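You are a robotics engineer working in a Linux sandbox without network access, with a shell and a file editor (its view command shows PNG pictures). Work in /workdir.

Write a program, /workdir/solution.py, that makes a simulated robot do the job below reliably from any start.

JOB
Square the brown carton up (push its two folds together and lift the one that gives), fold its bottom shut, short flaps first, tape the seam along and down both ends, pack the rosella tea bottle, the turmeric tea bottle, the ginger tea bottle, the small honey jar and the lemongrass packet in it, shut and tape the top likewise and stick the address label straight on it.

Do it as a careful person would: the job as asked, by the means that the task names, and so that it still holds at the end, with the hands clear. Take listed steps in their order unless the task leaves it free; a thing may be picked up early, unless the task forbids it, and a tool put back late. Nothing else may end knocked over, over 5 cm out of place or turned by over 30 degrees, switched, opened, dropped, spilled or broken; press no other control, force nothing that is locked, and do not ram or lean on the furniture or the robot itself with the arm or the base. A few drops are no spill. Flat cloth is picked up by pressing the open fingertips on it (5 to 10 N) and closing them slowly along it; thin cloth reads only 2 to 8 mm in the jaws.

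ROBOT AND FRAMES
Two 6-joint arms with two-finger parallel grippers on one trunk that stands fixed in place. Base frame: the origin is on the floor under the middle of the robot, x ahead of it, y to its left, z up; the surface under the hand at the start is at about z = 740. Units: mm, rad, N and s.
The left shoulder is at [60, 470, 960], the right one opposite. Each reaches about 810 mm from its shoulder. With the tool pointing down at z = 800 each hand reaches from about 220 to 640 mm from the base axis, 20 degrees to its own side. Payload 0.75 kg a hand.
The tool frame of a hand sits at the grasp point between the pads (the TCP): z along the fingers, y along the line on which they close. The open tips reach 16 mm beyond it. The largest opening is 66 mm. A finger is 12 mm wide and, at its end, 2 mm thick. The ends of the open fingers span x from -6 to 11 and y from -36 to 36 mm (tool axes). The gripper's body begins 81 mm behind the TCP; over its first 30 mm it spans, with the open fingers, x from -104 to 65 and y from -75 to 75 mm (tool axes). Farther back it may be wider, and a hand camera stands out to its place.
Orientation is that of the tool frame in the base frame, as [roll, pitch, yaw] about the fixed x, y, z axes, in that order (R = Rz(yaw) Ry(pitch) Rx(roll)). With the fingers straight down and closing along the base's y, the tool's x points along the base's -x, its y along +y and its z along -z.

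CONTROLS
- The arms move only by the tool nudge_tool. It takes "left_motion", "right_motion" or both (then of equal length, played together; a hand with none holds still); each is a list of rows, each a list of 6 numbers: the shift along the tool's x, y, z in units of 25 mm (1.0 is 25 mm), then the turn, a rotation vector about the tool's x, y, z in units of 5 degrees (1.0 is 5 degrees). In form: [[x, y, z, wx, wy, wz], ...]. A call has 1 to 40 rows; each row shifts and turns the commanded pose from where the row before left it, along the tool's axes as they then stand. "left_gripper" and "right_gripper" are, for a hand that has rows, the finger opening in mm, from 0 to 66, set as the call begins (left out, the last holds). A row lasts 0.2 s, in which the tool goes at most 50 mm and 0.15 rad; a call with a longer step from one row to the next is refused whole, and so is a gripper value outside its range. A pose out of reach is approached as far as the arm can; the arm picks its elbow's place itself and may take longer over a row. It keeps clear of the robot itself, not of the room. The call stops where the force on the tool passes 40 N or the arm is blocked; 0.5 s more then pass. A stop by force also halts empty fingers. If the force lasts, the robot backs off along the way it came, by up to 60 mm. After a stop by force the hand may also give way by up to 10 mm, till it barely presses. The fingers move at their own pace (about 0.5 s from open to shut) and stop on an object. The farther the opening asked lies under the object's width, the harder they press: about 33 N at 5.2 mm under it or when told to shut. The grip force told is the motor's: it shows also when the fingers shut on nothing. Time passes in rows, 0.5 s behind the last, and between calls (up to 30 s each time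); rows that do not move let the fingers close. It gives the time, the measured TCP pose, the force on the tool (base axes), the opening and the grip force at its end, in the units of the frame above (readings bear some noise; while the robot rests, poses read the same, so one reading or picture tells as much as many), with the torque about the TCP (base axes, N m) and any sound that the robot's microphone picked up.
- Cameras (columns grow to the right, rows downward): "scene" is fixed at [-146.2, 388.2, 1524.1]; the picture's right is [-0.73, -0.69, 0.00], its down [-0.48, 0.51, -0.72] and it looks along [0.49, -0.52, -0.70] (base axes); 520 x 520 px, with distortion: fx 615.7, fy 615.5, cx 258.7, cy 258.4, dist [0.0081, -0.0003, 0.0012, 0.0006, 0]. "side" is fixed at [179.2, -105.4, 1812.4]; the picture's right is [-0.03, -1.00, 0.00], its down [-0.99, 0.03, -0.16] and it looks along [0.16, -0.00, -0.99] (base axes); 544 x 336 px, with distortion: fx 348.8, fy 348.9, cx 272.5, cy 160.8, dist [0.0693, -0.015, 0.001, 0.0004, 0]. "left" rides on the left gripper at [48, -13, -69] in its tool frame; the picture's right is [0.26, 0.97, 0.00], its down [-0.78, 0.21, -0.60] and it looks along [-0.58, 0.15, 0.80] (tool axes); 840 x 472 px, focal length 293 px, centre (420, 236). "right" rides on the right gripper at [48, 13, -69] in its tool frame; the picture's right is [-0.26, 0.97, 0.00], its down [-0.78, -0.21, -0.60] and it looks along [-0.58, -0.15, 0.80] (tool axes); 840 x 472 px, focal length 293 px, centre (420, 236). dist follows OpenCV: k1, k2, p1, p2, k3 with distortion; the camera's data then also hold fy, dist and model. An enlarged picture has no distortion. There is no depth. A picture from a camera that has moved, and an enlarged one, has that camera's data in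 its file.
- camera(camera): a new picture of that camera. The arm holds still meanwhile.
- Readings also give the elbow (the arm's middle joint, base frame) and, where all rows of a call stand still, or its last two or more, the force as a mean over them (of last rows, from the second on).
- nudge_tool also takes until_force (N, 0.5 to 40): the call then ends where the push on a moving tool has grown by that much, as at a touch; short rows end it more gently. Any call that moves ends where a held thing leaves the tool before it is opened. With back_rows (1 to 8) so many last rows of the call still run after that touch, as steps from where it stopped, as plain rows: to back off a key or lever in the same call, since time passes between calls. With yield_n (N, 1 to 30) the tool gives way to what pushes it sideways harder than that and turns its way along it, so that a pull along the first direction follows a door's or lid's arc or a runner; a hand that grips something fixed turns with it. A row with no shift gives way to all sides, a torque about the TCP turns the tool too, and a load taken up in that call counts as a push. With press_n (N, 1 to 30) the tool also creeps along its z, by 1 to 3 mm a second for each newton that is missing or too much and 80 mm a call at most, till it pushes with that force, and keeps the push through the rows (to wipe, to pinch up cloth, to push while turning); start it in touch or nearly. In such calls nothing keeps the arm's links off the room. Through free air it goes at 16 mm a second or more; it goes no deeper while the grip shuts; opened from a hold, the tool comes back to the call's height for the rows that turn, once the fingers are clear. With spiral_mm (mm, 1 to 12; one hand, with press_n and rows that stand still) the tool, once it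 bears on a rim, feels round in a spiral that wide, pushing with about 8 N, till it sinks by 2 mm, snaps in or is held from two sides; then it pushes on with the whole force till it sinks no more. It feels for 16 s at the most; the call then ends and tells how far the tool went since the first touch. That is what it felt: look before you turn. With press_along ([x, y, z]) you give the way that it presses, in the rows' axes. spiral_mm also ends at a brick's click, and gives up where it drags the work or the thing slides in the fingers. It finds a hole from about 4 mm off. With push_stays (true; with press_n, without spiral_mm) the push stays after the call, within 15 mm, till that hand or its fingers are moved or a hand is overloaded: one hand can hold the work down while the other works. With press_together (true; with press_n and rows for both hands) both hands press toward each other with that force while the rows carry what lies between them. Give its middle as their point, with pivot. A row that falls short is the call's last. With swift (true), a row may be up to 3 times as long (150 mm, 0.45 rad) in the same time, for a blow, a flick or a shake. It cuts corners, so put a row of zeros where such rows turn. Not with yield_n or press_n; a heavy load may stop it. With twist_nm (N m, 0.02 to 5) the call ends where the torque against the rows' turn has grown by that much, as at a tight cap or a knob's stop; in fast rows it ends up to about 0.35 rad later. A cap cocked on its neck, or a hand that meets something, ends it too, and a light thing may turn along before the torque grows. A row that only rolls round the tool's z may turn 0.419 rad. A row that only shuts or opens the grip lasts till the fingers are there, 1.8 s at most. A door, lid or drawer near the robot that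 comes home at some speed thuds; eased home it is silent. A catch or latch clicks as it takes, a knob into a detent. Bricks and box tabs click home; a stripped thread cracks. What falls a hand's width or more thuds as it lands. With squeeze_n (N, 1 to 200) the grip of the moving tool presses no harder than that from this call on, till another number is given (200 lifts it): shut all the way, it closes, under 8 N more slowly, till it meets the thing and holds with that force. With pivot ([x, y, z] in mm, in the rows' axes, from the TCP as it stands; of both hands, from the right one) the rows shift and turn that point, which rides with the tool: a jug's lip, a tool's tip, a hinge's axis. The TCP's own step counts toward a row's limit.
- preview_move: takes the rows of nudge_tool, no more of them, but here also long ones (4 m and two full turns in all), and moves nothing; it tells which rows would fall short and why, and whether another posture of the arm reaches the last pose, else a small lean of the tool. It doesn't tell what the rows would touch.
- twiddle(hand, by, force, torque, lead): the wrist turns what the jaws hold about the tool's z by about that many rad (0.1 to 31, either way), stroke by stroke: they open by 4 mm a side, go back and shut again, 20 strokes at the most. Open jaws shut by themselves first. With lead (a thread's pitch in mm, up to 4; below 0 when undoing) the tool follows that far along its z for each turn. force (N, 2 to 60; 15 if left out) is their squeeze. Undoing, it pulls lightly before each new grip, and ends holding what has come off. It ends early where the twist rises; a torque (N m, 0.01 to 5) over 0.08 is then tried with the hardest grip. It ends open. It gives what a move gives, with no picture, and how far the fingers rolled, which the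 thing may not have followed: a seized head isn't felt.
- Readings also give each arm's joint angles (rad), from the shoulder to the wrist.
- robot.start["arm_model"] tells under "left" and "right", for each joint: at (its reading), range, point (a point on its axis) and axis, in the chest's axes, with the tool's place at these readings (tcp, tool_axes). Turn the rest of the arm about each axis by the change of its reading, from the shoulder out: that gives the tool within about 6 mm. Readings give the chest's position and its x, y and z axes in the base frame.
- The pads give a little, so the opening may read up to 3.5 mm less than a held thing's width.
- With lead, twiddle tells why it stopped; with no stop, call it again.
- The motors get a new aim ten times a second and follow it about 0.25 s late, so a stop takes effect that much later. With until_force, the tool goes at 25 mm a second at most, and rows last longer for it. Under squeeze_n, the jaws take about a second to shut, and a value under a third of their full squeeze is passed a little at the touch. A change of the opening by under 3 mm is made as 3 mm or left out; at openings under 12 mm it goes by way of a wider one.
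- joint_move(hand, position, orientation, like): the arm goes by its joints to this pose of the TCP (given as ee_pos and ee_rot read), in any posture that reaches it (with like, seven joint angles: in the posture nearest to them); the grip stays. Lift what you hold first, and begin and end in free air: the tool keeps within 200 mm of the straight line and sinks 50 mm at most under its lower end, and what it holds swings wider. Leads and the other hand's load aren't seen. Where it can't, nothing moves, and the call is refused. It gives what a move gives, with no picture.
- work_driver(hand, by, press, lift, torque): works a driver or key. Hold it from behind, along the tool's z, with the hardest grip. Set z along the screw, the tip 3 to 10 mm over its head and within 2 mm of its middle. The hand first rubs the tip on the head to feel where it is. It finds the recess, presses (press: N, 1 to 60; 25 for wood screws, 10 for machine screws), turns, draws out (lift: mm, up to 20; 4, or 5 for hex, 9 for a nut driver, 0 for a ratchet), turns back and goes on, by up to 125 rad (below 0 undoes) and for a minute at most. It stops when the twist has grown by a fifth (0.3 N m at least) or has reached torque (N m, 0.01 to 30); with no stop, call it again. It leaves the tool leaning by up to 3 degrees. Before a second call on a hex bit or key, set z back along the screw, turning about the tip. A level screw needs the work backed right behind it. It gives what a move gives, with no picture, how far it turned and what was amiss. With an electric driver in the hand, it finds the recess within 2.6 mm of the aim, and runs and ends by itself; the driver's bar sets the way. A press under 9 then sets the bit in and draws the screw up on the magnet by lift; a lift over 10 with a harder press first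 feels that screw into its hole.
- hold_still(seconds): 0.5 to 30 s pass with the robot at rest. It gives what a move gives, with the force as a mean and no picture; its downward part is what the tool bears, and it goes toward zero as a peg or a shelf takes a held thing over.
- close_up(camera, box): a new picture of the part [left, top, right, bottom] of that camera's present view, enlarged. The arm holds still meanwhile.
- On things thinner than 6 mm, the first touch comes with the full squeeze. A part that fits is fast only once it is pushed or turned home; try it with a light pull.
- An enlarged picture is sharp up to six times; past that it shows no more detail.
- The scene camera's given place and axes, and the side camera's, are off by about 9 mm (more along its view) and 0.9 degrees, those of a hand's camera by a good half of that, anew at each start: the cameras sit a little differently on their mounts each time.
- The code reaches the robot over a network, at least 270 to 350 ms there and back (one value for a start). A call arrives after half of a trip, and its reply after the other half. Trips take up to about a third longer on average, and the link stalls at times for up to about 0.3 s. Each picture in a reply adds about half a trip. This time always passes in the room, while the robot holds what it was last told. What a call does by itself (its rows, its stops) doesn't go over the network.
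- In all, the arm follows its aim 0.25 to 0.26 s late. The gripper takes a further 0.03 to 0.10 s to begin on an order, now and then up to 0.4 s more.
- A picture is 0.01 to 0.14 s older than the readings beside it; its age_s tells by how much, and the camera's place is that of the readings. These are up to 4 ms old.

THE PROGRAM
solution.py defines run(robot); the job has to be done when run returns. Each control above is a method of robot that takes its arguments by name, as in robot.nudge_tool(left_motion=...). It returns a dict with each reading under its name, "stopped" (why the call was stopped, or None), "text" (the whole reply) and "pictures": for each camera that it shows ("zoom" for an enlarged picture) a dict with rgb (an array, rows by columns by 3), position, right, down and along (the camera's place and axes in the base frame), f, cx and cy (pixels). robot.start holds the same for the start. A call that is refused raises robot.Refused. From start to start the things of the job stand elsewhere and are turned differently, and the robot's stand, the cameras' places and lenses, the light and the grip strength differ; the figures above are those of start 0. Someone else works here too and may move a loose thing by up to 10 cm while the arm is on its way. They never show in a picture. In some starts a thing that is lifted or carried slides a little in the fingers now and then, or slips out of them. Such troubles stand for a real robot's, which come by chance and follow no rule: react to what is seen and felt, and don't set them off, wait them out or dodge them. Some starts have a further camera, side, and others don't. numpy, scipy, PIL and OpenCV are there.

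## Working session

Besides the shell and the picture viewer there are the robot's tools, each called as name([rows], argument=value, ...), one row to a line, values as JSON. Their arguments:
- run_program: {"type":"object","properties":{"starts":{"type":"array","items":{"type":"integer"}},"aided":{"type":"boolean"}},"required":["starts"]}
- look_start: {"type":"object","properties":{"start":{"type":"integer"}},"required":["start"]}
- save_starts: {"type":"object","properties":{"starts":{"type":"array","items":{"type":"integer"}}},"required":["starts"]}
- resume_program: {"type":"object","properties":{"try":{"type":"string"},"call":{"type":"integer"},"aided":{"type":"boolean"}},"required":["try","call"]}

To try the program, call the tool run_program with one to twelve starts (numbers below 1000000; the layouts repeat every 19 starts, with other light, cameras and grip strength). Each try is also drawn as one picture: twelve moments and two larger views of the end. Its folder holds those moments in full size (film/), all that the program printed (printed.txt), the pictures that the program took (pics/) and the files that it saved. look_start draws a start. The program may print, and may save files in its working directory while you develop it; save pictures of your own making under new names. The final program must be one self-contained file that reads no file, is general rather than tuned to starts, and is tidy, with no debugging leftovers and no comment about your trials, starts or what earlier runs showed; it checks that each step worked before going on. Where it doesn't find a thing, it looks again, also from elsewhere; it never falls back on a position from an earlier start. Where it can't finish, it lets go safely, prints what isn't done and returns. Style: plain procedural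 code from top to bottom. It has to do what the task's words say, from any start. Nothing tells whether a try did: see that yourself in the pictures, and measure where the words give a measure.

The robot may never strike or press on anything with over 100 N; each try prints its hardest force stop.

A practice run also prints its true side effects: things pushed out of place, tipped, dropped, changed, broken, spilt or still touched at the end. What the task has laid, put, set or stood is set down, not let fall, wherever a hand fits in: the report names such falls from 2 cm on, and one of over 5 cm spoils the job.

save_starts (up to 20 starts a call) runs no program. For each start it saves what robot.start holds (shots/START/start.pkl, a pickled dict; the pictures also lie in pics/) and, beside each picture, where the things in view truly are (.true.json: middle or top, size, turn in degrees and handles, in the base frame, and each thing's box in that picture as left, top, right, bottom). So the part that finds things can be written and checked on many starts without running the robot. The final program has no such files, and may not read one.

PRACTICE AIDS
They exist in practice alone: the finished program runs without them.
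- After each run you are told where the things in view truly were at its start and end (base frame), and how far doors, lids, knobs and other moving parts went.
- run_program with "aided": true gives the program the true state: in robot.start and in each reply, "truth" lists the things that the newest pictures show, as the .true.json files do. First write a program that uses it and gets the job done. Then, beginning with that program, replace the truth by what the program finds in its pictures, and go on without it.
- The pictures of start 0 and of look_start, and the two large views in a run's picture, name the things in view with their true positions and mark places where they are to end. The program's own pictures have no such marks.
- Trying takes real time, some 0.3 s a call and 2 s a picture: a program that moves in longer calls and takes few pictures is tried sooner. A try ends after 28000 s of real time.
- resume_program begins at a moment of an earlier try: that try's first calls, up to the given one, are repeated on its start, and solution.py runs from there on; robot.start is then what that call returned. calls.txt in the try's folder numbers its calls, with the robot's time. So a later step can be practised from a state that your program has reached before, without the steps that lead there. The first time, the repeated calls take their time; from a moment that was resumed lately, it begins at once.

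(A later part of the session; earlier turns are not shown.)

run_program(starts=[3,4,5,6,7,9,10,13,15,17,18,21], aided=true)

```text
start 3: the simulator could not run this start; take another

start 4: the program did not end by itself; ended at 994 s after 435 calls; force stops 0; side effects: order gun is still touched; picture: runs/081_start4/film.png
truly, at the start (base frame, mm): brown carton middle [307.0, -240.0, 742.0], turned -79.0 degrees; rosella tea bottle middle [242.0, -38.0, 795.0], turned -93.0 degrees; brown carton inside top [249.0, -251.0, 818.0], turned -79.0 degrees; turmeric tea bottle middle [342.0, -54.0, 795.0], turned 116.0 degrees; ginger tea bottle middle [240.0, 22.0, 795.0], turned -80.0 degrees; small honey jar middle [380.0, 49.0, 772.0], turned 95.0 degrees; lemongrass packet middle [361.0, 185.0, 770.0], turned -157.0 degrees; address label middle [511.0, -7.0, 815.0], turned -122.0 degrees; brown carton back wall middle [335.0, -387.0, 751.0], turned to 178.0 degrees (shut 90.0, open 0.0); brown carton left wall middle [301.0, -205.0, 748.0], turned to 2.0 degrees (shut 90.0, open 0.0); brown carton back bottom flap middle [233.0, -406.0, 751.0], turned to 0.0 degrees (shut 90.0, open 0.0); brown carton back top flap middle [437.0, -368.0, 751.0], turned to 0.0 degrees (shut 90.0, open 0.0); label feeder middle [533.0, -21.0, 777.0], turned -122.0 degrees; brown carton front bottom flap middle [205.0, -259.0, 742.0], turned to 0.0 degrees (shut 90.0, open 0.0); brown carton left bottom flap middle [203.0, -224.0, 748.0], turned to 0.0 degrees (shut 90.0, open 0.0); brown carton front top flap middle [409.0, -221.0, 742.0], turned to 0.0 degrees (shut 90.0, open 0.0)
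truly, at the end (base frame, mm): brown carton middle [332.0, -238.0, 881.0], turned -21.0 degrees; rosella tea bottle middle [265.0, 119.0, 795.0], turned -93.0 degrees; brown carton inside top [360.0, -167.0, 941.0], turned -21.0 degrees; turmeric tea bottle middle [474.0, 130.0, 795.0], turned 116.0 degrees; ginger tea bottle middle [240.0, 22.0, 795.0], turned -80.0 degrees; small honey jar middle [384.0, 63.0, 772.0], turned 95.0 degrees; lemongrass packet middle [361.0, 185.0, 770.0], turned -157.0 degrees; address label middle [511.0, -7.0, 815.0], turned -122.0 degrees; blue tape gun middle [478.0, -490.0, 1092.0], turned 159.0 degrees; brown carton right bottom flap middle [432.0, -193.0, 940.0], turned to 95.0 degrees (shut 90.0, open 0.0); brown carton front bottom flap middle [346.0, -203.0, 947.0], turned to 90.3 degrees (shut 90.0, open 0.0); brown carton right wall middle [467.0, -208.0, 881.0], turned to 87.5 degrees (shut 90.0, open 0.0); brown carton back bottom flap middle [380.0, -133.0, 947.0], turned to 90.4 degrees (shut 90.0, open 0.0); brown carton left bottom flap middle [293.0, -143.0, 941.0], turned to 92.9 degrees (shut 90.0, open 0.0)
truly, parts that move: brown carton back wall turns from 90 (shut) to 0 (open) degrees: 178 at the start, 45 to 178 on the way, 92.5 at the end; brown carton left wall turns from 90 (shut) to 0 (open) degrees: 2 at the start, 2 to 135 on the way, 87.5 at the end; brown carton back bottom flap turns from 90 (shut) to 0 (open) degrees: 0 at the start, -9.5 to 90.5 on the way, 90.4 at the end; brown carton back top flap turns from 90 (shut) to 0 (open) degrees: 0 at the start, 0 to 1.5 on the way, 0.9 at the end; brown carton front bottom flap turns from 90 (shut) to 0 (open) degrees: 0 at the start, -0.2 to 90.4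 on the way, 90.3 at the end; brown carton left bottom flap turns from 90 (shut) to 0 (open) degrees: 0 at the start, 0 to 161 on the way, 92.9 at the end; brown carton front top flap turns from 90 (shut) to 0 (open) degrees: 0 at the start, 0 to 1.5 on the way, 1.4 at the end; brown carton left top flap turns from 90 (shut) to 0 (open) degrees: 0 at the start, 0 to 0 on the way, 0 at the end

start 5: the program ran to its end; ended at 522 s after 216 calls; force stops 0; side effects: order carton front bottom is still touched; picture: runs/081_start5/film.png
truly, at the start (base frame, mm): brown carton middle [303.0, -240.0, 742.0], turned -93.0 degrees; rosella tea bottle middle [306.0, 74.0, 795.0], turned 113.0 degrees; brown carton inside top [244.0, -237.0, 818.0], turned -93.0 degrees; turmeric tea bottle middle [214.0, 20.0, 795.0], turned 29.0 degrees; ginger tea bottle middle [246.0, 174.0, 795.0], turned 57.0 degrees; small honey jar middle [311.0, -2.0, 772.0], turned 112.0 degrees; lemongrass packet middle [370.0, 187.0, 770.0], turned 152.0 degrees; address label middle [446.0, -7.0, 815.0], turned -108.0 degrees; brown carton left wall middle [305.0, -205.0, 748.0], turned to 2.0 degrees (shut 90.0, open 0.0); brown carton left top flap middle [405.0, -210.0, 748.0], turned to 0.0 degrees (shut 90.0, open 0.0); brown carton back wall middle [296.0, -390.0, 751.0], turned to 178.0 degrees (shut 90.0, open 0.0); brown carton front top flap middle [407.0, -245.0, 742.0], turned to 0.0 degrees (shut 90.0, open 0.0); label feeder middle [470.0, -15.0, 777.0], turned -108.0 degrees; brown carton left bottom flap middle [205.0, -200.0, 748.0], turned to 0.0 degrees (shut 90.0, open 0.0); brown carton back top flap middle [400.0, -395.0, 751.0], turned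 to 0.0 degrees (shut 90.0, open 0.0); brown carton front bottom flap middle [199.0, -235.0, 742.0], turned to 0.0 degrees (shut 90.0, open 0.0)
truly, at the end (base frame, mm): brown carton middle [260.0, -137.0, 803.0], turned -102.0 degrees; rosella tea bottle middle [306.0, 74.0, 795.0], turned 113.0 degrees; brown carton inside top [241.0, -133.0, 898.0], turned -102.0 degrees; turmeric tea bottle middle [214.0, 20.0, 795.0], turned 29.0 degrees; ginger tea bottle middle [246.0, 174.0, 795.0], turned 57.0 degrees; small honey jar middle [476.0, 134.0, 772.0], turned 112.0 degrees; lemongrass packet middle [370.0, 187.0, 770.0], turned 152.0 degrees; address label middle [446.0, -7.0, 815.0], turned -108.0 degrees; brown carton back top flap middle [415.0, -183.0, 897.0], turned to -2.7 degrees (shut 90.0, open 0.0); brown carton back wall middle [323.0, -164.0, 940.0], turned to 95.3 degrees (shut 90.0, open 0.0); brown carton back bottom flap middle [236.0, -146.0, 993.0], turned to -12.6 degrees (shut 90.0, open 0.0); brown carton right top flap middle [357.0, -278.0, 828.0], turned to 0.0 degrees (shut 90.0, open 0.0); brown carton right wall middle [269.0, -260.0, 871.0], turned to 84.7 degrees (shut 90.0, open 0.0); brown carton left top flap middle [397.0, -72.0, 828.0], turned to 21.8 degrees (shut 90.0, open 0.0); brown carton left wall middle [314.0, -41.0, 872.0], turned to 84.7 degrees (shut 90.0, open 0.0); brown carton right bottom flap middle [181.0, -242.0, 915.0], turned to -0.0 degrees (shut 90.0, open 0.0)
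truly, parts that move: brown carton left wall turns from 90 (shut) to 0 (open) degrees: 2 at the start, 2 to 135 on the way, 84.7 at the end; brown carton left top flap turns from 90 (shut) to 0 (open) degrees: 0 at the start, 0 to 48.1 on the way, 21.8 at the end; brown carton back wall turns from 90 (shut) to 0 (open) degrees: 178 at the start, 45 to 178 on the way, 95.3 at the end; brown carton front top flap turns from 90 (shut) to 0 (open) degrees: 0 at the start, 0 to 0.6 on the way, 0.6 at the end; brown carton left bottom flap turns from 90 (shut) to 0 (open) degrees: 0 at the start, -0.6 to 0 on the way, -0.6 at the end; brown carton back top flap turns from 90 (shut) to 0 (open) degrees: 0 at the start, -15.6 to 0 on the way, -2.7 at the end; brown carton front bottom flap turns from 90 (shut) to 0 (open) degrees: 0 at the start, 0 to 0.8 on the way, 0.8 at the end; brown carton right wall turns from 90 (shut) to 0 (open) degrees: 2 at the start, 2 to 135 on the way, 84.7 at the end

start 6: the program did not end by itself; ended at 337 s after 178 calls; force stops 0; side effects: none; picture: runs/081_start6/film.png
truly, at the start (base frame, mm): brown carton middle [363.0, -175.0, 742.0], turned -90.0 degrees; rosella tea bottle middle [500.0, -28.0, 795.0], turned 103.0 degrees; brown carton inside top [303.0, -175.0, 818.0], turned -90.0 degrees; turmeric tea bottle middle [288.0, 209.0, 795.0], turned 49.0 degrees; ginger tea bottle middle [360.0, 232.0, 795.0], turned -72.0 degrees; small honey jar middle [352.0, -26.0, 772.0], turned -101.0 degrees; lemongrass packet middle [356.0, 114.0, 770.0], turned 95.0 degrees; address label middle [478.0, 75.0, 815.0], turned -90.0 degrees; brown carton left wall middle [363.0, -140.0, 748.0], turned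 to 2.0 degrees (shut 90.0, open 0.0); brown carton left bottom flap middle [263.0, -140.0, 748.0], turned to 0.0 degrees (shut 90.0, open 0.0); brown carton front bottom flap middle [259.0, -175.0, 742.0], turned to 0.0 degrees (shut 90.0, open 0.0); brown carton left top flap middle [463.0, -140.0, 748.0], turned to 0.0 degrees (shut 90.0, open 0.0); brown carton front top flap middle [467.0, -175.0, 742.0], turned to 0.0 degrees (shut 90.0, open 0.0); brown carton back wall middle [363.0, -325.0, 751.0], turned to 178.0 degrees (shut 90.0, open 0.0); brown carton back bottom flap middle [259.0, -325.0, 751.0], turned to 0.0 degrees (shut 90.0, open 0.0); brown carton right wall middle [363.0, -360.0, 744.0], turned to 2.0 degrees (shut 90.0, open 0.0)
truly, at the end (base frame, mm): brown carton middle [338.0, -149.0, 742.0], turned -90.0 degrees; rosella tea bottle middle [500.0, 221.0, 795.0], turned 103.0 degrees; brown carton inside top [278.0, -149.0, 818.0], turned -90.0 degrees; turmeric tea bottle middle [288.0, 209.0, 795.0], turned 49.0 degrees; ginger tea bottle middle [360.0, 232.0, 795.0], turned -72.0 degrees; small honey jar middle [259.0, 76.0, 772.0], turned -102.0 degrees; lemongrass packet middle [356.0, 114.0, 770.0], turned 95.0 degrees; address label middle [478.0, 75.0, 815.0], turned -90.0 degrees; brown carton left wall middle [338.0, -114.0, 748.0], turned to 2.0 degrees (shut 90.0, open 0.0); brown carton right wall middle [338.0, -334.0, 744.0], turned to 2.0 degrees (shut 90.0, open 0.0); brown carton back wall middle [338.0, -299.0, 751.0], turned to 178.0 degrees (shut 90.0, open 0.0); brown carton left bottom flap middle [238.0, -114.0, 748.0], turned to 0.0 degrees (shut 90.0, open 0.0); brown carton left top flap middle [438.0, -114.0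, 748.0], turned to 0.0 degrees (shut 90.0, open 0.0); brown carton right top flap middle [438.0, -334.0, 744.0], turned to -0.0 degrees (shut 90.0, open 0.0); brown carton right bottom flap middle [238.0, -334.0, 744.0], turned to -0.0 degrees (shut 90.0, open 0.0); blue tape gun middle [372.0, -571.0, 769.0], turned 10.0 degrees
truly, parts that move: brown carton left wall turns from 90 (shut) to 0 (open) degrees: 2 at the start, 2 to 2 on the way, 2 at the end; brown carton left bottom flap turns from 90 (shut) to 0 (open) degrees: 0 at the start, 0 to 0 on the way, 0 at the end; brown carton front bottom flap turns from 90 (shut) to 0 (open) degrees: 0 at the start, 0 to 0 on the way, 0 at the end; brown carton left top flap turns from 90 (shut) to 0 (open) degrees: 0 at the start, 0 to 0 on the way, 0 at the end; brown carton front top flap turns from 90 (shut) to 0 (open) degrees: 0 at the start, 0 to 0 on the way, 0 at the end; brown carton back wall turns from 90 (shut) to 0 (open) degrees: 178 at the start, 178 to 178 on the way, 178 at the end; brown carton back bottom flap turns from 90 (shut) to 0 (open) degrees: 0 at the start, 0 to 0 on the way, 0 at the end; brown carton right wall turns from 90 (shut) to 0 (open) degrees: 2 at the start, 2 to 2 on the way, 2 at the end

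start 7: the program did not end by itself; ended at 182 s after 76 calls; force stops 0; side effects: none; picture: runs/081_start7/film.png
truly, at the start (base frame, mm): brown carton middle [435.0, -127.0, 742.0], turned -52.0 degrees; rosella tea bottle middle [343.0, 58.0, 795.0], turned -72.0 degrees; brown carton inside top [388.0, -163.0, 818.0], turned -52.0 degrees; turmeric tea bottle middle [323.0, 186.0, 795.0], turned -159.0 degrees; ginger tea bottle middle [353.0, 306.0, 795.0], turned 105.0 degrees; small honey jar middle [450.0, 105.0, 772.0], turned -12.0 degrees; lemongrass packet middle [451.0, 286.0, 770.0], turned -63.0 degrees; address label middle [611.0, 149.0, 815.0], turned -107.0 degrees; brown carton left bottom flap middle [335.0, -160.0, 748.0], turned to 0.0 degrees (shut 90.0, open 0.0); brown carton left wall middle [414.0, -99.0, 748.0], turned to 2.0 degrees (shut 90.0, open 0.0); brown carton front bottom flap middle [353.0, -190.0, 742.0], turned to 0.0 degrees (shut 90.0, open 0.0); brown carton left top flap middle [493.0, -37.0, 748.0], turned to 0.0 degrees (shut 90.0, open 0.0); brown carton front top flap middle [517.0, -63.0, 742.0], turned to 0.0 degrees (shut 90.0, open 0.0); brown carton back bottom flap middle [446.0, -309.0, 751.0], turned to 0.0 degrees (shut 90.0, open 0.0); brown carton back wall middle [528.0, -245.0, 751.0], turned to 178.0 degrees (shut 90.0, open 0.0); label feeder middle [636.0, 141.0, 777.0], turned -107.0 degrees
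truly, at the end (base frame, mm): brown carton middle [435.0, -127.0, 742.0], turned -52.0 degrees; rosella tea bottle middle [343.0, 58.0, 795.0], turned -72.0 degrees; brown carton inside top [388.0, -163.0, 818.0], turned -52.0 degrees; turmeric tea bottle middle [323.0, 186.0, 795.0], turned -159.0 degrees; ginger tea bottle middle [353.0, 306.0, 795.0], turned 105.0 degrees; small honey jar middle [450.0, 105.0, 772.0], turned -12.0 degrees; lemongrass packet middle [451.0, 286.0, 770.0], turned -63.0 degrees; address label middle [611.0, 149.0, 815.0], turned -107.0 degrees; brown carton back bottom flap middle [446.0, -309.0, 751.0], turned to 0.0 degrees (shut 90.0, open 0.0); blue tape gun middle [535.0, -480.0, 769.0], turned -10.0 degrees; brown carton back wall middle [528.0, -245.0, 751.0], turned to 178.0 degrees (shut 90.0, open 0.0); brown carton front bottom flap middle [353.0, -190.0, 742.0], turned to 0.0 degrees (shut 90.0, open 0.0); brown carton left bottom flap middle [335.0, -160.0, 748.0], turned to 0.0 degrees (shut 90.0, open 0.0)
truly, parts that move: brown carton left bottom flap turns from 90 (shut) to 0 (open) degrees: 0 at the start, 0 to 0 on the way, 0 at the end; brown carton left wall turns from 90 (shut) to 0 (open) degrees: 2 at the start, 2 to 2 on the way, 2 at the end; brown carton front bottom flap turns from 90 (shut) to 0 (open) degrees: 0 at the start, 0 to 0 on the way, 0 at the end; brown carton left top flap turns from 90 (shut) to 0 (open) degrees: 0 at the start, 0 to 0 on the way, 0 at the end; brown carton front top flap turns from 90 (shut) to 0 (open) degrees: 0 at the start, 0 to 0 on the way, 0 at the end; brown carton back bottom flap turns from 90 (shut) to 0 (open) degrees: 0 at the start, 0 to 0 on the way,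 0 at the end; brown carton back wall turns from 90 (shut) to 0 (open) degrees: 178 at the start, 178 to 178 on the way, 178 at the end; brown carton back top flap turns from 90 (shut) to 0 (open) degrees: 0 at the start, 0 to 0 on the way, 0 at the end

start 9: the program did not end by itself; ended at 175 s after 76 calls; force stops 0; side effects: none; picture: runs/081_start9/film.png
truly, at the start (base frame, mm): brown carton middle [353.0, -207.0, 742.0], turned -97.0 degrees; rosella tea bottle middle [502.0, -72.0, 795.0], turned -80.0 degrees; brown carton inside top [294.0, -201.0, 818.0], turned -97.0 degrees; turmeric tea bottle middle [300.0, 29.0, 795.0], turned 178.0 degrees; ginger tea bottle middle [291.0, 120.0, 795.0], turned -78.0 degrees; small honey jar middle [371.0, -45.0, 772.0], turned 73.0 degrees; lemongrass packet middle [453.0, 163.0, 770.0], turned -138.0 degrees; address label middle [482.0, 34.0, 815.0], turned -85.0 degrees; label feeder middle [508.0, 36.0, 777.0], turned -85.0 degrees; brown carton left wall middle [357.0, -173.0, 748.0], turned to 2.0 degrees (shut 90.0, open 0.0); brown carton back wall middle [336.0, -356.0, 751.0], turned to 178.0 degrees (shut 90.0, open 0.0); brown carton left bottom flap middle [258.0, -161.0, 748.0], turned to 0.0 degrees (shut 90.0, open 0.0); brown carton front bottom flap middle [250.0, -195.0, 742.0], turned to 0.0 degrees (shut 90.0, open 0.0); brown carton left top flap middle [456.0, -184.0, 748.0], turned to 0.0 degrees (shut 90.0, open 0.0); brown carton back bottom flap middle [233.0, -344.0, 751.0], turned to 0.0 degrees (shut 90.0, open 0.0); brown carton front top flap middle [456.0, -219.0, 742.0], turned to 0.0 degrees (shut 90.0, open 0.0)
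truly, at the end (base frame, mm): brown carton middle [353.0, -207.0, 742.0], turned -97.0 degrees; rosella tea bottle middle [502.0, -72.0, 795.0], turned -80.0 degrees; brown carton inside top [294.0, -201.0, 818.0], turned -97.0 degrees; turmeric tea bottle middle [300.0, 29.0, 795.0], turned 178.0 degrees; ginger tea bottle middle [291.0, 120.0, 795.0], turned -78.0 degrees; small honey jar middle [371.0, -45.0, 772.0], turned 73.0 degrees; lemongrass packet middle [453.0, 163.0, 770.0], turned -138.0 degrees; address label middle [482.0, 34.0, 815.0], turned -85.0 degrees; brown carton right wall middle [332.0, -391.0, 744.0], turned to 2.0 degrees (shut 90.0, open 0.0); brown carton back wall middle [336.0, -356.0, 751.0], turned to 178.0 degrees (shut 90.0, open 0.0); blue tape gun middle [422.0, -571.0, 769.0], turned 17.0 degrees; brown carton right top flap middle [431.0, -403.0, 744.0], turned to -0.0 degrees (shut 90.0, open 0.0); brown carton back top flap middle [439.0, -368.0, 751.0], turned to 0.0 degrees (shut 90.0, open 0.0); brown carton right bottom flap middle [232.0, -380.0, 744.0], turned to -0.0 degrees (shut 90.0, open 0.0); brown carton back bottom flap middle [233.0, -344.0, 751.0], turned to 0.0 degrees (shut 90.0, open 0.0); brown carton front top flap middle [456.0, -219.0, 742.0], turned to 0.0 degrees (shut 90.0, open 0.0)
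truly, parts that move: brown carton left wall turns from 90 (shut) to 0 (open) degrees: 2 at the start, 2 to 2 on the way, 2 at the end; brown carton back wall turns from 90 (shut) to 0 (open) degrees: 178 at the start, 178 to 178 on the way, 178 at the end; brown carton left bottom flap turns from 90 (shut) to 0 (open) degrees: 0 at the start, 0 to 0 on the way, 0 at the end; brown carton front bottom flap turns from 90 (shut) to 0 (open) degrees: 0 at the start, 0 to 0 on the way, 0 at the end; brown carton left top flap turns from 90 (shut) to 0 (open) degrees: 0 at the start, 0 to 0 on the way, 0 at the end; brown carton back bottom flap turns from 90 (shut) to 0 (open) degrees: 0 at the start, 0 to 0 on the way, 0 at the end; brown carton front top flap turns from 90 (shut) to 0 (open) degrees: 0 at the start, 0 to 0 on the way, 0 at the end; brown carton right wall turns from 90 (shut) to 0 (open) degrees: 2 at the start, 2 to 2 on the way, 2 at the end

start 10: the program did not end by itself; ended at 601 s after 251 calls; force stops 0; side effects: order carton right is still touched; picture: runs/081_start10/film.png
truly, at the start (base frame, mm): brown carton middle [462.0, -215.0, 742.0], turned -56.0 degrees; rosella tea bottle middle [312.0, -19.0, 795.0], turned -84.0 degrees; brown carton inside top [413.0, -249.0, 818.0], turned -56.0 degrees; turmeric tea bottle middle [407.0, -37.0, 795.0], turned -157.0 degrees; ginger tea bottle middle [385.0, 72.0, 795.0], turned 40.0 degrees; small honey jar middle [492.0, 216.0, 772.0], turned 95.0 degrees; lemongrass packet middle [443.0, 141.0, 770.0], turned -179.0 degrees; address label middle [589.0, 82.0, 815.0], turned -88.0 degrees; label feeder middle [615.0, 83.0, 777.0], turned -88.0 degrees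; brown carton left top flap middle [525.0, -129.0, 748.0], turned to 0.0 degrees (shut 90.0, open 0.0); brown carton left wall middle [442.0, -186.0, 748.0], turned to 2.0 degrees (shut 90.0, open 0.0); brown carton left bottom flap middle [360.0, -243.0, 748.0], turned to 0.0 degrees (shut 90.0, open 0.0); brown carton front top flap middle [548.0, -156.0, 742.0], turned to 0.0 degrees (shut 90.0, open 0.0); brown carton front bottom flap middle [377.0, -274.0, 742.0], turned to 0.0 degrees (shut 90.0, open 0.0)
truly, at the end (base frame, mm): brown carton middle [374.0, -224.0, 742.0], turned -92.0 degrees; rosella tea bottle middle [386.0, 246.0, 795.0], turned -90.0 degrees; brown carton inside top [315.0, -222.0, 818.0], turned -92.0 degrees; turmeric tea bottle middle [581.0, 261.0, 795.0], turned -158.0 degrees; ginger tea bottle middle [329.0, 125.0, 795.0], turned 40.0 degrees; small honey jar middle [492.0, 216.0, 772.0], turned 95.0 degrees; lemongrass packet middle [443.0, 141.0, 770.0], turned -179.0 degrees; address label middle [589.0, 82.0, 815.0], turned -88.0 degrees; brown carton left wall middle [378.0, -116.0, 819.0], turned to 87.2 degrees (shut 90.0, open 0.0); brown carton right wall middle [370.0, -339.0, 819.0], turned to 87.2 degrees (shut 90.0, open 0.0); brown carton left bottom flap middle [278.0, -112.0, 819.0], turned to 0.0 degrees (shut 90.0, open 0.0); brown carton back wall middle [374.0, -231.0, 895.0], turned to 92.8 degrees (shut 90.0, open 0.0); brown carton left top flap middle [478.0, -119.0, 819.0], turned to 0.0 degrees (shut 90.0, open 0.0); brown carton right top flap middle [470.0, -343.0, 818.0], turned to 0.0 degrees (shut 90.0, open 0.0); brown carton right bottom flap middle [270.0, -336.0, 818.0], turned to 0.0 degrees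 (shut 90.0, open 0.0); brown carton back top flap middle [478.0, -235.0, 896.0], turned to -0.9 degrees (shut 90.0, open 0.0)
truly, parts that move: brown carton left top flap turns from 90 (shut) to 0 (open) degrees: 0 at the start, 0 to 0 on the way, 0 at the end; brown carton left wall turns from 90 (shut) to 0 (open) degrees: 2 at the start, 2 to 91.4 on the way, 87.2 at the end; brown carton left bottom flap turns from 90 (shut) to 0 (open) degrees: 0 at the start, 0 to 0 on the way, 0 at the end; brown carton front top flap turns from 90 (shut) to 0 (open) degrees: 0 at the start, 0 to 0 on the way, 0 at the end; brown carton front bottom flap turns from 90 (shut) to 0 (open) degrees: 0 at the start, 0 to 0 on the way, 0 at the end; brown carton back bottom flap turns from 90 (shut) to 0 (open) degrees: 0 at the start, 0 to 0.1 on the way, 0.1 at the end; brown carton back wall turns from 90 (shut) to 0 (open) degrees: 178 at the start, 88.6 to 178 on the way, 92.8 at the end; brown carton back top flap turns from 90 (shut) to 0 (open) degrees: 0 at the start, -1.7 to 0 on the way, -0.9 at the end

start 13: the program did not end by itself; ended at 186 s after 78 calls; force stops 0; side effects: none; picture: runs/081_start13/film.png
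truly, at the start (base frame, mm): brown carton middle [526.0, -246.0, 742.0], turned -121.0 degrees; rosella tea bottle middle [434.0, 206.0, 795.0], turned -180.0 degrees; brown carton inside top [475.0, -215.0, 818.0], turned -121.0 degrees; turmeric tea bottle middle [452.0, 20.0, 795.0], turned -173.0 degrees; ginger tea bottle middle [348.0, 103.0, 795.0], turned 110.0 degrees; small honey jar middle [415.0, -47.0, 772.0], turned 83.0 degrees; lemongrass packet middle [330.0, 238.0, 770.0], turned -62.0 degrees; address label middle [558.0, 80.0, 815.0], turned -66.0 degrees; label feeder middle [581.0, 91.0, 777.0], turned -66.0 degrees; brown carton front bottom flap middle [437.0, -192.0, 742.0], turned to 0.0 degrees (shut 90.0, open 0.0); brown carton left bottom flap middle [458.0, -164.0, 748.0], turned to 0.0 degrees (shut 90.0, open 0.0); brown carton back bottom flap middle [359.0, -320.0, 751.0], turned to 0.0 degrees (shut 90.0, open 0.0); brown carton right bottom flap middle [344.0, -352.0, 744.0], turned to -0.0 degrees (shut 90.0, open 0.0); brown carton left wall middle [544.0, -216.0, 748.0], turned to 2.0 degrees (shut 90.0, open 0.0); brown carton back wall middle [448.0, -374.0, 751.0], turned to 178.0 degrees (shut 90.0, open 0.0); brown carton right wall middle [429.0, -404.0, 744.0], turned to 2.0 degrees (shut 90.0, open 0.0)
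truly, at the end (base frame, mm): brown carton middle [526.0, -246.0, 742.0], turned -121.0 degrees; rosella tea bottle middle [434.0, 206.0, 795.0], turned -180.0 degrees; brown carton inside top [475.0, -215.0, 818.0], turned -121.0 degrees; turmeric tea bottle middle [452.0, 20.0, 795.0], turned -173.0 degrees; ginger tea bottle middle [348.0, 103.0, 795.0], turned 110.0 degrees; small honey jar middle [415.0, -47.0, 772.0], turned 83.0 degrees; lemongrass packet middle [330.0, 238.0, 770.0], turned -62.0 degrees; address label middle [558.0, 80.0, 815.0], turned -66.0 degrees; brown carton right wall middle [429.0, -404.0, 744.0], turned to 2.0 degrees (shut 90.0, open 0.0); brown carton right bottom flap middle [344.0, -352.0, 744.0], turned to -0.0 degrees (shut 90.0, open 0.0); brown carton back wall middle [448.0, -374.0, 751.0], turned to 178.0 degrees (shut 90.0, open 0.0); brown carton back bottom flap middle [359.0, -320.0, 751.0], turned to 0.0 degrees (shut 90.0, open 0.0); brown carton right top flap middle [515.0, -456.0, 744.0], turned to -0.0 degrees (shut 90.0, open 0.0); brown carton back top flap middle [536.0, -428.0, 751.0], turned to 0.0 degrees (shut 90.0, open 0.0); blue tape gun middle [545.0, -634.0, 769.0], turned 17.0 degrees; brown carton front bottom flap middle [437.0, -192.0, 742.0], turned to 0.0 degrees (shut 90.0, open 0.0)
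truly, parts that move: brown carton front bottom flap turns from 90 (shut) to 0 (open) degrees: 0 at the start, 0 to 0 on the way, 0 at the end; brown carton left bottom flap turns from 90 (shut) to 0 (open) degrees: 0 at the start, 0 to 0 on the way, 0 at the end; brown carton back bottom flap turns from 90 (shut) to 0 (open) degrees: 0 at the start, 0 to 0 on the way, 0 at the end; brown carton right bottom flap turns from 90 (shut) to 0 (open) degrees: -0 at the start, -0 to -0 on the way, -0 at the end; brown carton left wall turns from 90 (shut) to 0 (open) degrees: 2 at the start, 2 to 2 on the way, 2 at the end; brown carton back wall turns from 90 (shut) to 0 (open) degrees: 178 at the start, 178 to 178 on the way, 178 at the end; brown carton right wall turns from 90 (shut) to 0 (open) degrees: 2 at the start, 2 to 2 on the way, 2 at the end; brown carton back top flap turns from 90 (shut) to 0 (open) degrees: 0 at the start, 0 to 0 on the way, 0 at the end

start 15: the program did not end by itself; ended at 1796 s after 821 calls; force stops 0; side effects: order bags broken; order turmeric is still touched; picture: runs/081_start15/film.png
truly, at the start (base frame, mm): brown carton middle [330.0, -158.0, 742.0], turned -72.0 degrees; rosella tea bottle middle [213.0, 267.0, 795.0], turned -152.0 degrees; brown carton inside top [273.0, -176.0, 818.0], turned -72.0 degrees; turmeric tea bottle middle [267.0, 160.0, 795.0], turned -93.0 degrees; ginger tea bottle middle [346.0, 287.0, 795.0], turned -87.0 degrees; small honey jar middle [223.0, 55.0, 772.0], turned -60.0 degrees; lemongrass packet middle [336.0, 165.0, 770.0], turned 77.0 degrees; address label middle [446.0, 137.0, 815.0], turned -89.0 degrees; brown carton left wall middle [319.0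, -125.0, 748.0], turned to 2.0 degrees (shut 90.0, open 0.0); brown carton left top flap middle [414.0, -94.0, 748.0], turned to 0.0 degrees (shut 90.0, open 0.0); brown carton left bottom flap middle [224.0, -155.0, 748.0], turned to 0.0 degrees (shut 90.0, open 0.0); brown carton front top flap middle [429.0, -126.0, 742.0], turned to 0.0 degrees (shut 90.0, open 0.0); brown carton front bottom flap middle [231.0, -190.0, 742.0], turned to 0.0 degrees (shut 90.0, open 0.0); brown carton back wall middle [376.0, -300.0, 751.0], turned to 178.0 degrees (shut 90.0, open 0.0); brown carton back top flap middle [475.0, -268.0, 751.0], turned to 0.0 degrees (shut 90.0, open 0.0); brown carton back bottom flap middle [277.0, -333.0, 751.0], turned to 0.0 degrees (shut 90.0, open 0.0)
truly, at the end (base frame, mm): brown carton middle [320.0, -231.0, 807.0], turned 158.0 degrees; rosella tea bottle middle [367.0, -114.0, 799.0], turned -137.0 degrees; brown carton inside top [349.0, -160.0, 748.0], turned 158.0 degrees; turmeric tea bottle middle [317.0, -198.0, 1024.0], turned 105.0 degrees; ginger tea bottle middle [352.0, -162.0, 799.0], turned -116.0 degrees; small honey jar middle [402.0, -146.0, 780.0], turned -17.0 degrees; lemongrass packet middle [314.0, -117.0, 777.0], turned 71.0 degrees; address label middle [446.0, 137.0, 815.0], turned -89.0 degrees; brown carton front top flap middle [312.0, -251.0, 905.0], turned to -34.0 degrees (shut 90.0, open 0.0); brown carton right top flap middle [242.0, -117.0, 907.0], turned to 0.0 degrees (shut 90.0, open 0.0); brown carton left top flap middle [450.0, -201.0, 907.0], turned to 0.0 degrees (shut 90.0, open 0.0); brown carton back top flap middle [380.0, -65.0, 903.0], turned to -37.6 degrees (shut 90.0, open 0.0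); brown carton right wall middle [242.0, -117.0, 807.0], turned to 87.4 degrees (shut 90.0, open 0.0); brown carton back wall middle [372.0, -87.0, 807.0], turned to 92.6 degrees (shut 90.0, open 0.0); brown carton left wall middle [450.0, -201.0, 807.0], turned to 87.4 degrees (shut 90.0, open 0.0); brown carton front bottom flap middle [334.0, -196.0, 742.0], turned to 90.2 degrees (shut 90.0, open 0.0)
truly, parts that move: brown carton left wall turns from 90 (shut) to 0 (open) degrees: 2 at the start, 2 to 135 on the way, 87.4 at the end; brown carton left top flap turns from 90 (shut) to 0 (open) degrees: 0 at the start, 0 to 0 on the way, 0 at the end; brown carton left bottom flap turns from 90 (shut) to 0 (open) degrees: 0 at the start, 0 to 161.9 on the way, 90 at the end; brown carton front top flap turns from 90 (shut) to 0 (open) degrees: 0 at the start, -69.1 to 1.4 on the way, -34 at the end; brown carton front bottom flap turns from 90 (shut) to 0 (open) degrees: 0 at the start, -1.3 to 90.4 on the way, 90.2 at the end; brown carton back wall turns from 90 (shut) to 0 (open) degrees: 178 at the start, 45 to 178 on the way, 92.6 at the end; brown carton back top flap turns from 90 (shut) to 0 (open) degrees: 0 at the start, -75.5 to 1.4 on the way, -37.6 at the end; brown carton back bottom flap turns from 90 (shut) to 0 (open) degrees: 0 at the start, -10.5 to 90.5 on the way, 90.3 at the end

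start 17: the program did not end by itself; ended at 473 s after 216 calls; force stops 0; side effects: order carton is still touched; order carton right is still touched; order carton back is still touched; order carton left is still touched; picture: runs/081_start17/film.png
truly, at the start (base frame, mm): brown carton middle [336.0, -263.0, 742.0], turned -84.0 degrees; rosella tea bottle middle [276.0, -86.0, 795.0], turned -95.0 degrees; brown carton inside top [276.0, -270.0, 818.0], turned -84.0 degrees; turmeric tea bottle middle [338.0, -82.0, 795.0], turned -69.0 degrees; ginger tea bottle middle [443.0, 211.0, 795.0], turned 154.0 degrees; small honey jar middle [336.0, 137.0, 772.0], turned 136.0 degrees; lemongrass packet middle [389.0, 43.0, 770.0], turned -93.0 degrees; address label middle [509.0, 12.0, 815.0], turned -78.0 degrees; brown carton back top flap middle [455.0, -401.0, 751.0], turned to 0.0 degrees (shut 90.0, open 0.0); label feeder middle [534.0, 17.0, 777.0], turned -78.0 degrees; brown carton back wall middle [352.0, -412.0, 751.0], turned to 178.0 degrees (shut 90.0, open 0.0); blue tape gun middle [468.0, -600.0, 769.0], turned 31.0 degrees; brown carton front top flap middle [439.0, -252.0, 742.0], turned to 0.0 degrees (shut 90.0, open 0.0); brown carton back bottom flap middle [249.0, -424.0, 751.0], turned to 0.0 degrees (shut 90.0, open 0.0); brown carton left top flap middle [431.0, -217.0, 748.0], turned to 0.0 degrees (shut 90.0, open 0.0); brown carton left wall middle [332.0, -228.0, 748.0], turned to 2.0 degrees (shut 90.0, open 0.0)
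truly, at the end (base frame, mm): brown carton middle [359.0, -247.0, 753.0], turned -91.0 degrees; rosella tea bottle middle [529.0, 169.0, 795.0], turned -95.0 degrees; brown carton inside top [299.0, -255.0, 830.0], turned -91.0 degrees; turmeric tea bottle middle [273.0, 75.0, 795.0], turned -70.0 degrees; ginger tea bottle middle [443.0, 211.0, 795.0], turned 154.0 degrees; small honey jar middle [336.0, 137.0, 772.0], turned 136.0 degrees; lemongrass packet middle [316.0, 256.0, 770.0], turned -93.0 degrees; address label middle [509.0, 12.0, 815.0], turned -78.0 degrees; brown carton left wall middle [360.0, -165.0, 837.0], turned to 74.0 degrees (shut 90.0, open 0.0); brown carton right wall middle [358.0, -387.0, 813.0], turned to 74.0 degrees (shut 90.0, open 0.0); brown carton left bottom flap middle [260.0, -163.0, 837.0], turned to 0.0 degrees (shut 90.0, open 0.0); brown carton back wall middle [358.0, -304.0, 896.0], turned to 106.0 degrees (shut 90.0, open 0.0); brown carton right bottom flap middle [258.0, -386.0, 812.0], turned to 0.0 degrees (shut 90.0, open 0.0); brown carton left top flap middle [460.0, -166.0, 837.0], turned to 0.0 degrees (shut 90.0, open 0.0); brown carton back bottom flap middle [255.0, -303.0, 896.0], turned to 0.0 degrees (shut 90.0, open 0.0); brown carton right top flap middle [457.0, -388.0, 812.0], turned to 0.0 degrees (shut 90.0, open 0.0)
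truly, parts that move: brown carton back top flap turns from 90 (shut) to 0 (open) degrees: 0 at the start, 0 to 0 on the way, 0 at the end; brown carton back wall turns from 90 (shut) to 0 (open) degrees: 178 at the start, 106 to 178 on the way, 106 at the end; brown carton front top flap turns from 90 (shut) to 0 (open) degrees: 0 at the start, 0 to 0 on the way, 0 at the end; brown carton back bottom flap turns from 90 (shut) to 0 (open) degrees: 0 at the start, 0 to 0 on the way, 0 at the end; brown carton left top flap turns from 90 (shut) to 0 (open) degrees: 0 at the start, 0 to 0 on the way, 0 at the end; brown carton left wall turns from 90 (shut) to 0 (open) degrees: 2 at the start, 2 to 74 on the way, 74 at the end; brown carton left bottom flap turns from 90 (shut) to 0 (open) degrees: 0 at the start, 0 to 0 on the way, 0 at the end; brown carton front bottom flap turns from 90 (shut) to 0 (open) degrees: 0 at the start, 0 to 0 on the way, 0 at the end

start 18: the simulator could not run this start; take another

start 21: the program did not end by itself; ended at 172 s after 76 calls; force stops 0; side effects: none; picture: runs/081_start21/film.png
truly, at the start (base frame, mm): brown carton middle [413.0, -225.0, 742.0], turned -90.0 degrees; rosella tea bottle middle [325.0, 134.0, 795.0], turned -125.0 degrees; brown carton inside top [353.0, -225.0, 818.0], turned -90.0 degrees; turmeric tea bottle middle [366.0, -50.0, 795.0], turned 175.0 degrees; ginger tea bottle middle [323.0, 33.0, 795.0], turned -106.0 degrees; small honey jar middle [443.0, -49.0, 772.0], turned 48.0 degrees; lemongrass packet middle [414.0, 103.0, 770.0], turned -32.0 degrees; address label middle [528.0, 25.0, 815.0], turned -90.0 degrees; brown carton left bottom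 flap middle [313.0, -190.0, 748.0], turned to 0.0 degrees (shut 90.0, open 0.0); brown carton front bottom flap middle [309.0, -225.0, 742.0], turned to 0.0 degrees (shut 90.0, open 0.0); brown carton back bottom flap middle [309.0, -375.0, 751.0], turned to 0.0 degrees (shut 90.0, open 0.0); brown carton left wall middle [413.0, -190.0, 748.0], turned to 2.0 degrees (shut 90.0, open 0.0); brown carton back wall middle [413.0, -375.0, 751.0], turned to 178.0 degrees (shut 90.0, open 0.0); brown carton right bottom flap middle [313.0, -410.0, 744.0], turned to -0.0 degrees (shut 90.0, open 0.0); label feeder middle [554.0, 25.0, 777.0], turned -90.0 degrees; brown carton right wall middle [413.0, -410.0, 744.0], turned to 2.0 degrees (shut 90.0, open 0.0)
truly, at the end (base frame, mm): rosella tea bottle middle [325.0, 134.0, 795.0], turned -125.0 degrees; brown carton inside top [353.0, -225.0, 818.0], turned -90.0 degrees; turmeric tea bottle middle [366.0, -50.0, 795.0], turned 175.0 degrees; ginger tea bottle middle [323.0, 33.0, 795.0], turned -106.0 degrees; small honey jar middle [443.0, -49.0, 772.0], turned 48.0 degrees; lemongrass packet middle [414.0, 103.0, 770.0], turned -32.0 degrees; address label middle [528.0, 25.0, 815.0], turned -90.0 degrees; brown carton back bottom flap middle [309.0, -375.0, 751.0], turned to 0.0 degrees (shut 90.0, open 0.0); brown carton right bottom flap middle [313.0, -410.0, 744.0], turned to -0.0 degrees (shut 90.0, open 0.0); brown carton back wall middle [413.0, -375.0, 751.0], turned to 178.0 degrees (shut 90.0, open 0.0); brown carton right wall middle [413.0, -410.0, 744.0], turned to 2.0 degrees (shut 90.0, open 0.0); blue tape gun middle [422.0, -621.0, 769.0], turned 10.0 degrees; brown carton right top flap middle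 [513.0, -410.0, 744.0], turned to -0.0 degrees (shut 90.0, open 0.0); brown carton back top flap middle [517.0, -375.0, 751.0], turned to 0.0 degrees (shut 90.0, open 0.0); brown carton front bottom flap middle [309.0, -225.0, 742.0], turned to 0.0 degrees (shut 90.0, open 0.0); brown carton left bottom flap middle [313.0, -190.0, 748.0], turned to 0.0 degrees (shut 90.0, open 0.0)
truly, parts that move: brown carton left bottom flap turns from 90 (shut) to 0 (open) degrees: 0 at the start, 0 to 0 on the way, 0 at the end; brown carton front bottom flap turns from 90 (shut) to 0 (open) degrees: 0 at the start, 0 to 0 on the way, 0 at the end; brown carton back bottom flap turns from 90 (shut) to 0 (open) degrees: 0 at the start, 0 to 0 on the way, 0 at the end; brown carton left wall turns from 90 (shut) to 0 (open) degrees: 2 at the start, 2 to 2 on the way, 2 at the end; brown carton back wall turns from 90 (shut) to 0 (open) degrees: 178 at the start, 178 to 178 on the way, 178 at the end; brown carton right bottom flap turns from 90 (shut) to 0 (open) degrees: -0 at the start, -0 to -0 on the way, -0 at the end; brown carton right wall turns from 90 (shut) to 0 (open) degrees: 2 at the start, 2 to 2 on the way, 2 at the end; brown carton left top flap turns from 90 (shut) to 0 (open) degrees: 0 at the start, 0 to 0 on the way, 0 at the end
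```

```bash
cd /workdir/runs; ls 081_start7 081_start15; for s in 4 6 7 9 10 13 15 17 21; do echo "== $s $(stat -c %y 081_start$s/log.txt 081_start$s/calls.txt 2>/dev/null | cut -c12-19 | tr '\n' ' ')"; tail -3 081_start$s/printed.txt | cut -c1-200; tail -1 081_start$s/calls.txt | cut -c1-150; done; free -m; cat /sys/fs/cgroup/memory.events /sys/fs/cgroup/memory.peak 2>/dev/null; dmesg 2>/dev/null | tail -5; df -h /workdir /tmp | cat; ps aux --sort=-rss | head -5 | cut -c1-200
```

```text
081_start15:
calls.txt
film
film.png
log.txt
pics
printed.txt
solution.py

081_start7:
calls.txt
film
film.png
log.txt
pics
printed.txt
solution.py
== 4 23:07:04 00:00:00 
435 994.0 s camera
== 6 22:45:57 00:00:00 
178 337.3 s nudge_tool
== 7 22:44:00 00:00:00 
76 181.3 s close_up
== 9 22:43:41 00:00:00 
76 174.5 s close_up
== 10 22:59:45 00:00:00 
251 600.9 s nudge_tool
== 13 22:43:57 00:00:00 
78 185.6 s joint_move
== 15 23:24:36 00:00:00 
821 1795.5 s nudge_tool
== 17 22:57:43 00:00:00 
216 473.1 s nudge_tool
== 21 22:43:38 00:00:00 
76 171.6 s close_up
               total        used        free      shared  buff/cache   available
Mem:            3984         313        3744          13         103        3671
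Swap:              0           0           0
Filesystem      Size  Used Avail Use% Mounted on
/dev/vda        252G  4.6G   77G   6% /
/dev/vda        252G  4.6G   77G   6% /
USER       PID %CPU %MEM    VSZ   RSS TTY      STAT START   TIME COMMAND
root         1  0.6  0.3  65648 13676 ?        S<Ll 21:03   0:56 /process_api --firecracker-init --addr 0.0.0.0:2024 --max-ws-buffer-size 32768 --block-local-connections --log-vsock-port 5002 --contro
agent    28407  0.0  0.1   7112  4224 ?        R    23:27   0:00 ps aux --sort=-rss
agent    28409  0.0  0.0   7696  3392 ?        S    23:27   0:00 cut -c1-200
```

```bash
cd /workdir/dev; sed -n '/^def tint/,/^def places/p' see.py; ./lg 081 15 6 6 -v "^ C=" | cut -c1-170 | sed -n '/packet/,$p' | head -40
```

```text
def tint(view):
    """Log brightness and two log colour ratios of each pixel, less those of the table's wood."""
    if "tint" not in view:
        c = np.log(view["rgb"].astype(np.float32) + 4)
        view["tint"] = np.dstack([c[..., 1], c[..., 1] - c[..., 0], c[..., 2] - c[..., 1]])
    return view["tint"] - G["wood"].get(view["camera"], 0)


def sampled(view, image, points):
    """The image's values at a 2-D array of points; NaN outside of it."""
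    uv = project(view, points).astype(np.float32)
    return cv2.remap(image, uv[..., 0], uv[..., 1], cv2.INTER_LINEAR, borderValue=(math.nan,) * 3)


def grid(xs, ys, z, mm):
    x, y = np.meshgrid(np.arange(*xs, mm), np.arange(*ys, mm), indexing="ij")
    return np.dstack([x, y, np.full(x.shape, float(z))])


def learn_wood(views):
    points, found = grid((280, 700), (-500, 330), TABLE, 10), {}
    for view in views:
        c = sampled(view, tint(view), points)
        found.setdefault(view["camera"], []).append(c[c[..., 0] > 4.3])
    G["wood"] = {camera: np.median(np.vstack(c), 0) for camera, c in found.items()}


def ramp(value, none, full):
    return np.clip((value - none) / (full - none), 0, 1)


COLOURS = {
    "wood": lambda l, a, b: ramp(np.hypot(a + 0.02, b), 0.16, 0.08) * ramp(l, -0.8, -0.6),
    "shade": lambda l, a, b: ramp(l, 0.1, -0.7),
    "white": lambda l, a, b: ramp(l, -0.1, 0.15) * ramp(b, 0.12, 0.22) * ramp(a, 0.36, 0.28),
    "gold": lambda l, a, b: ramp(b, -0.15, -0.4) * ramp(a, -0.4, -0.25) * ramp(a, 0.25, 0.15),
    "green": lambda l, a, b: ramp(a - 0.5 * np.maximum(b, 0), 0.1, 0.25) * ramp(b, 0.4, 0.3),
    "blue": lambda l, a, b: ramp(b, 0.42, 0.55) * ramp(a, 0.25, 0.35),
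}


def is_robot(c):
    return (c[..., 0] < -0.55) & (np.hypot(c[..., 1] - 0.15, c[..., 2] - 0.35) < 0.25)


def chart(views, colour, points):
    """How much the points of a level plane show that colour, over all views in which no arm hides them."""
    total, weights = 0, 1e-4
    for view in views:
        c = sampled(view, tint(view), points)
        ray = view["T"][:3, 3] - points
        weight = np.isfinite(c[..., 0]) * np.where(is_robot(c), 0.1, 1) * ray[..., 2] ** 2 / (ray ** 2).sum(-1)
        total, weights = total + weight * COLOURS[colour](*np.nan_to_num(c).transpose(2, 0, 1)), weights + weight
    return (total / weights).astype(np.float32)


def filled(views, points, panels=()):
    """How likely points lie in a thing, which is so where no view shows the table's wood behind them."""
    full = np.ones(points.shape[:2], np.float32)
    for view in views:
        wood = COLOURS["wood"](*np.nan_to_num(sampled(view, tint(view), points), nan=9).transpose(2, 0, 1))
        full *= 1 - 0.75 * wood * ~hidden(view["T"][:3, 3], points.reshape(-1, 3), panels).reshape(full.shape)
    return full


def beyond(u, v, centre, half, radius=0):
    """How far points lie outside of a rectangle with rounded corners; below 0 inside."""
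    du, dv = np.abs(u - centre[0]) - half[0], np.abs(v - centre[1]) - half[1]
    return np.hypot(np.maximum(du, 0), np.maximum(dv, 0)) + np.minimum(np.maximum(du, dv), 0) - radius


def places(values, points, shapes, yaws=(0,), number=1, allowed=True):
 packet 0 1.01 0.59
 bottle 3 0 0.97 0.54
 GOODS OFF small [226. 54. 772.] tilt 0 off 3
berth jar 9 [31. -47. -130.5]
spots 5 20
transfer left jar 0 (227,56,-0) -> 0 (290,65,-45) lift 90 lean 0
 looks 0.6 0.76
last look jar 0.35 [47.4 -26.7] 0.0
TROUBLE the jar is not where it was
carton 0.47 #454 (349,-160,67) shear 4 flaps [-36 -34 -1 -1] | off [52.9 144.7 5.5] yaw -1.0 th 87 [-34.0, -37.6, 0.0, 0.0]
 bottle 2 0 1.05 0.59
 packet 0 1.0 0.58
 bottle 3 0 0.97 0.53
berth jar 9 [31. -47. -130.5]
spots 5 20
transfer left jar 0 (276,30,-0) -> 0 (290,50,-0) lift 30 lean 36
last look jar 0.81 [-1. -0.4] 0.0
took jar #470 t=1103 |l [273 30 797] e=[-1 0 -1] F=[0 1 5] g=48.0
held jar [-1.8 1. -1.5] 0.71
 held off: before [-1.1 -0.8 -0.3] after [-1.1 -0.8 -0.3] tilt 0 0.5 0.5
set 0 #480 t=1119 |l [288 50 798] e=[0 0 2] F=[-2 3 5] g=48.0
 bottle 2 0 1.06 0.59
 packet 0 1.0 0.58
 bottle 3 0 0.97 0.54
berth jar 9 [31. -47. -130.5]
pack jar (290,50,-9)
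last look jar 0.78 [-1.2 -0.4] 0.0
took jar #500 t=1160 |r [287 50 798] e=[-1 1 0] F=[2 6 4] g=49.1
held jar [-2.9 -0.3 -0.2] 0.75
 held off: before [-0.3 1.7 1.3] after [-0.3 1.7 1.3] tilt 1 0.6 0.6
set -1 #514 t=1190 |r [402 -149 805] e=[-1 1 1] F=[0 1 5] g=49.1
carton 0.47 #527 (349,-160,67) shear 4 flaps [-36 -34 -1 -1] | off [52.8 144.6 5.5] yaw -1.2 th 87 [-34.0, -37.6, 0.0, 0.0]
inside jar 0.31 [31. -47.]
 true [33.4 -45.6 -98.] tilt 0
 bottle 2 0 1.06 0.6
 packet 0 1.01 0.58
 bottle 3 0 1.0 0.57
berth packet 8.3 [26. 49. -128.]
transfer left bottle 3 0 (271,159,-0) -> 0 (590,385,-0) lift 90 lean 0
last look bottle 0.87 [0.1 -0.4] 0.0
```

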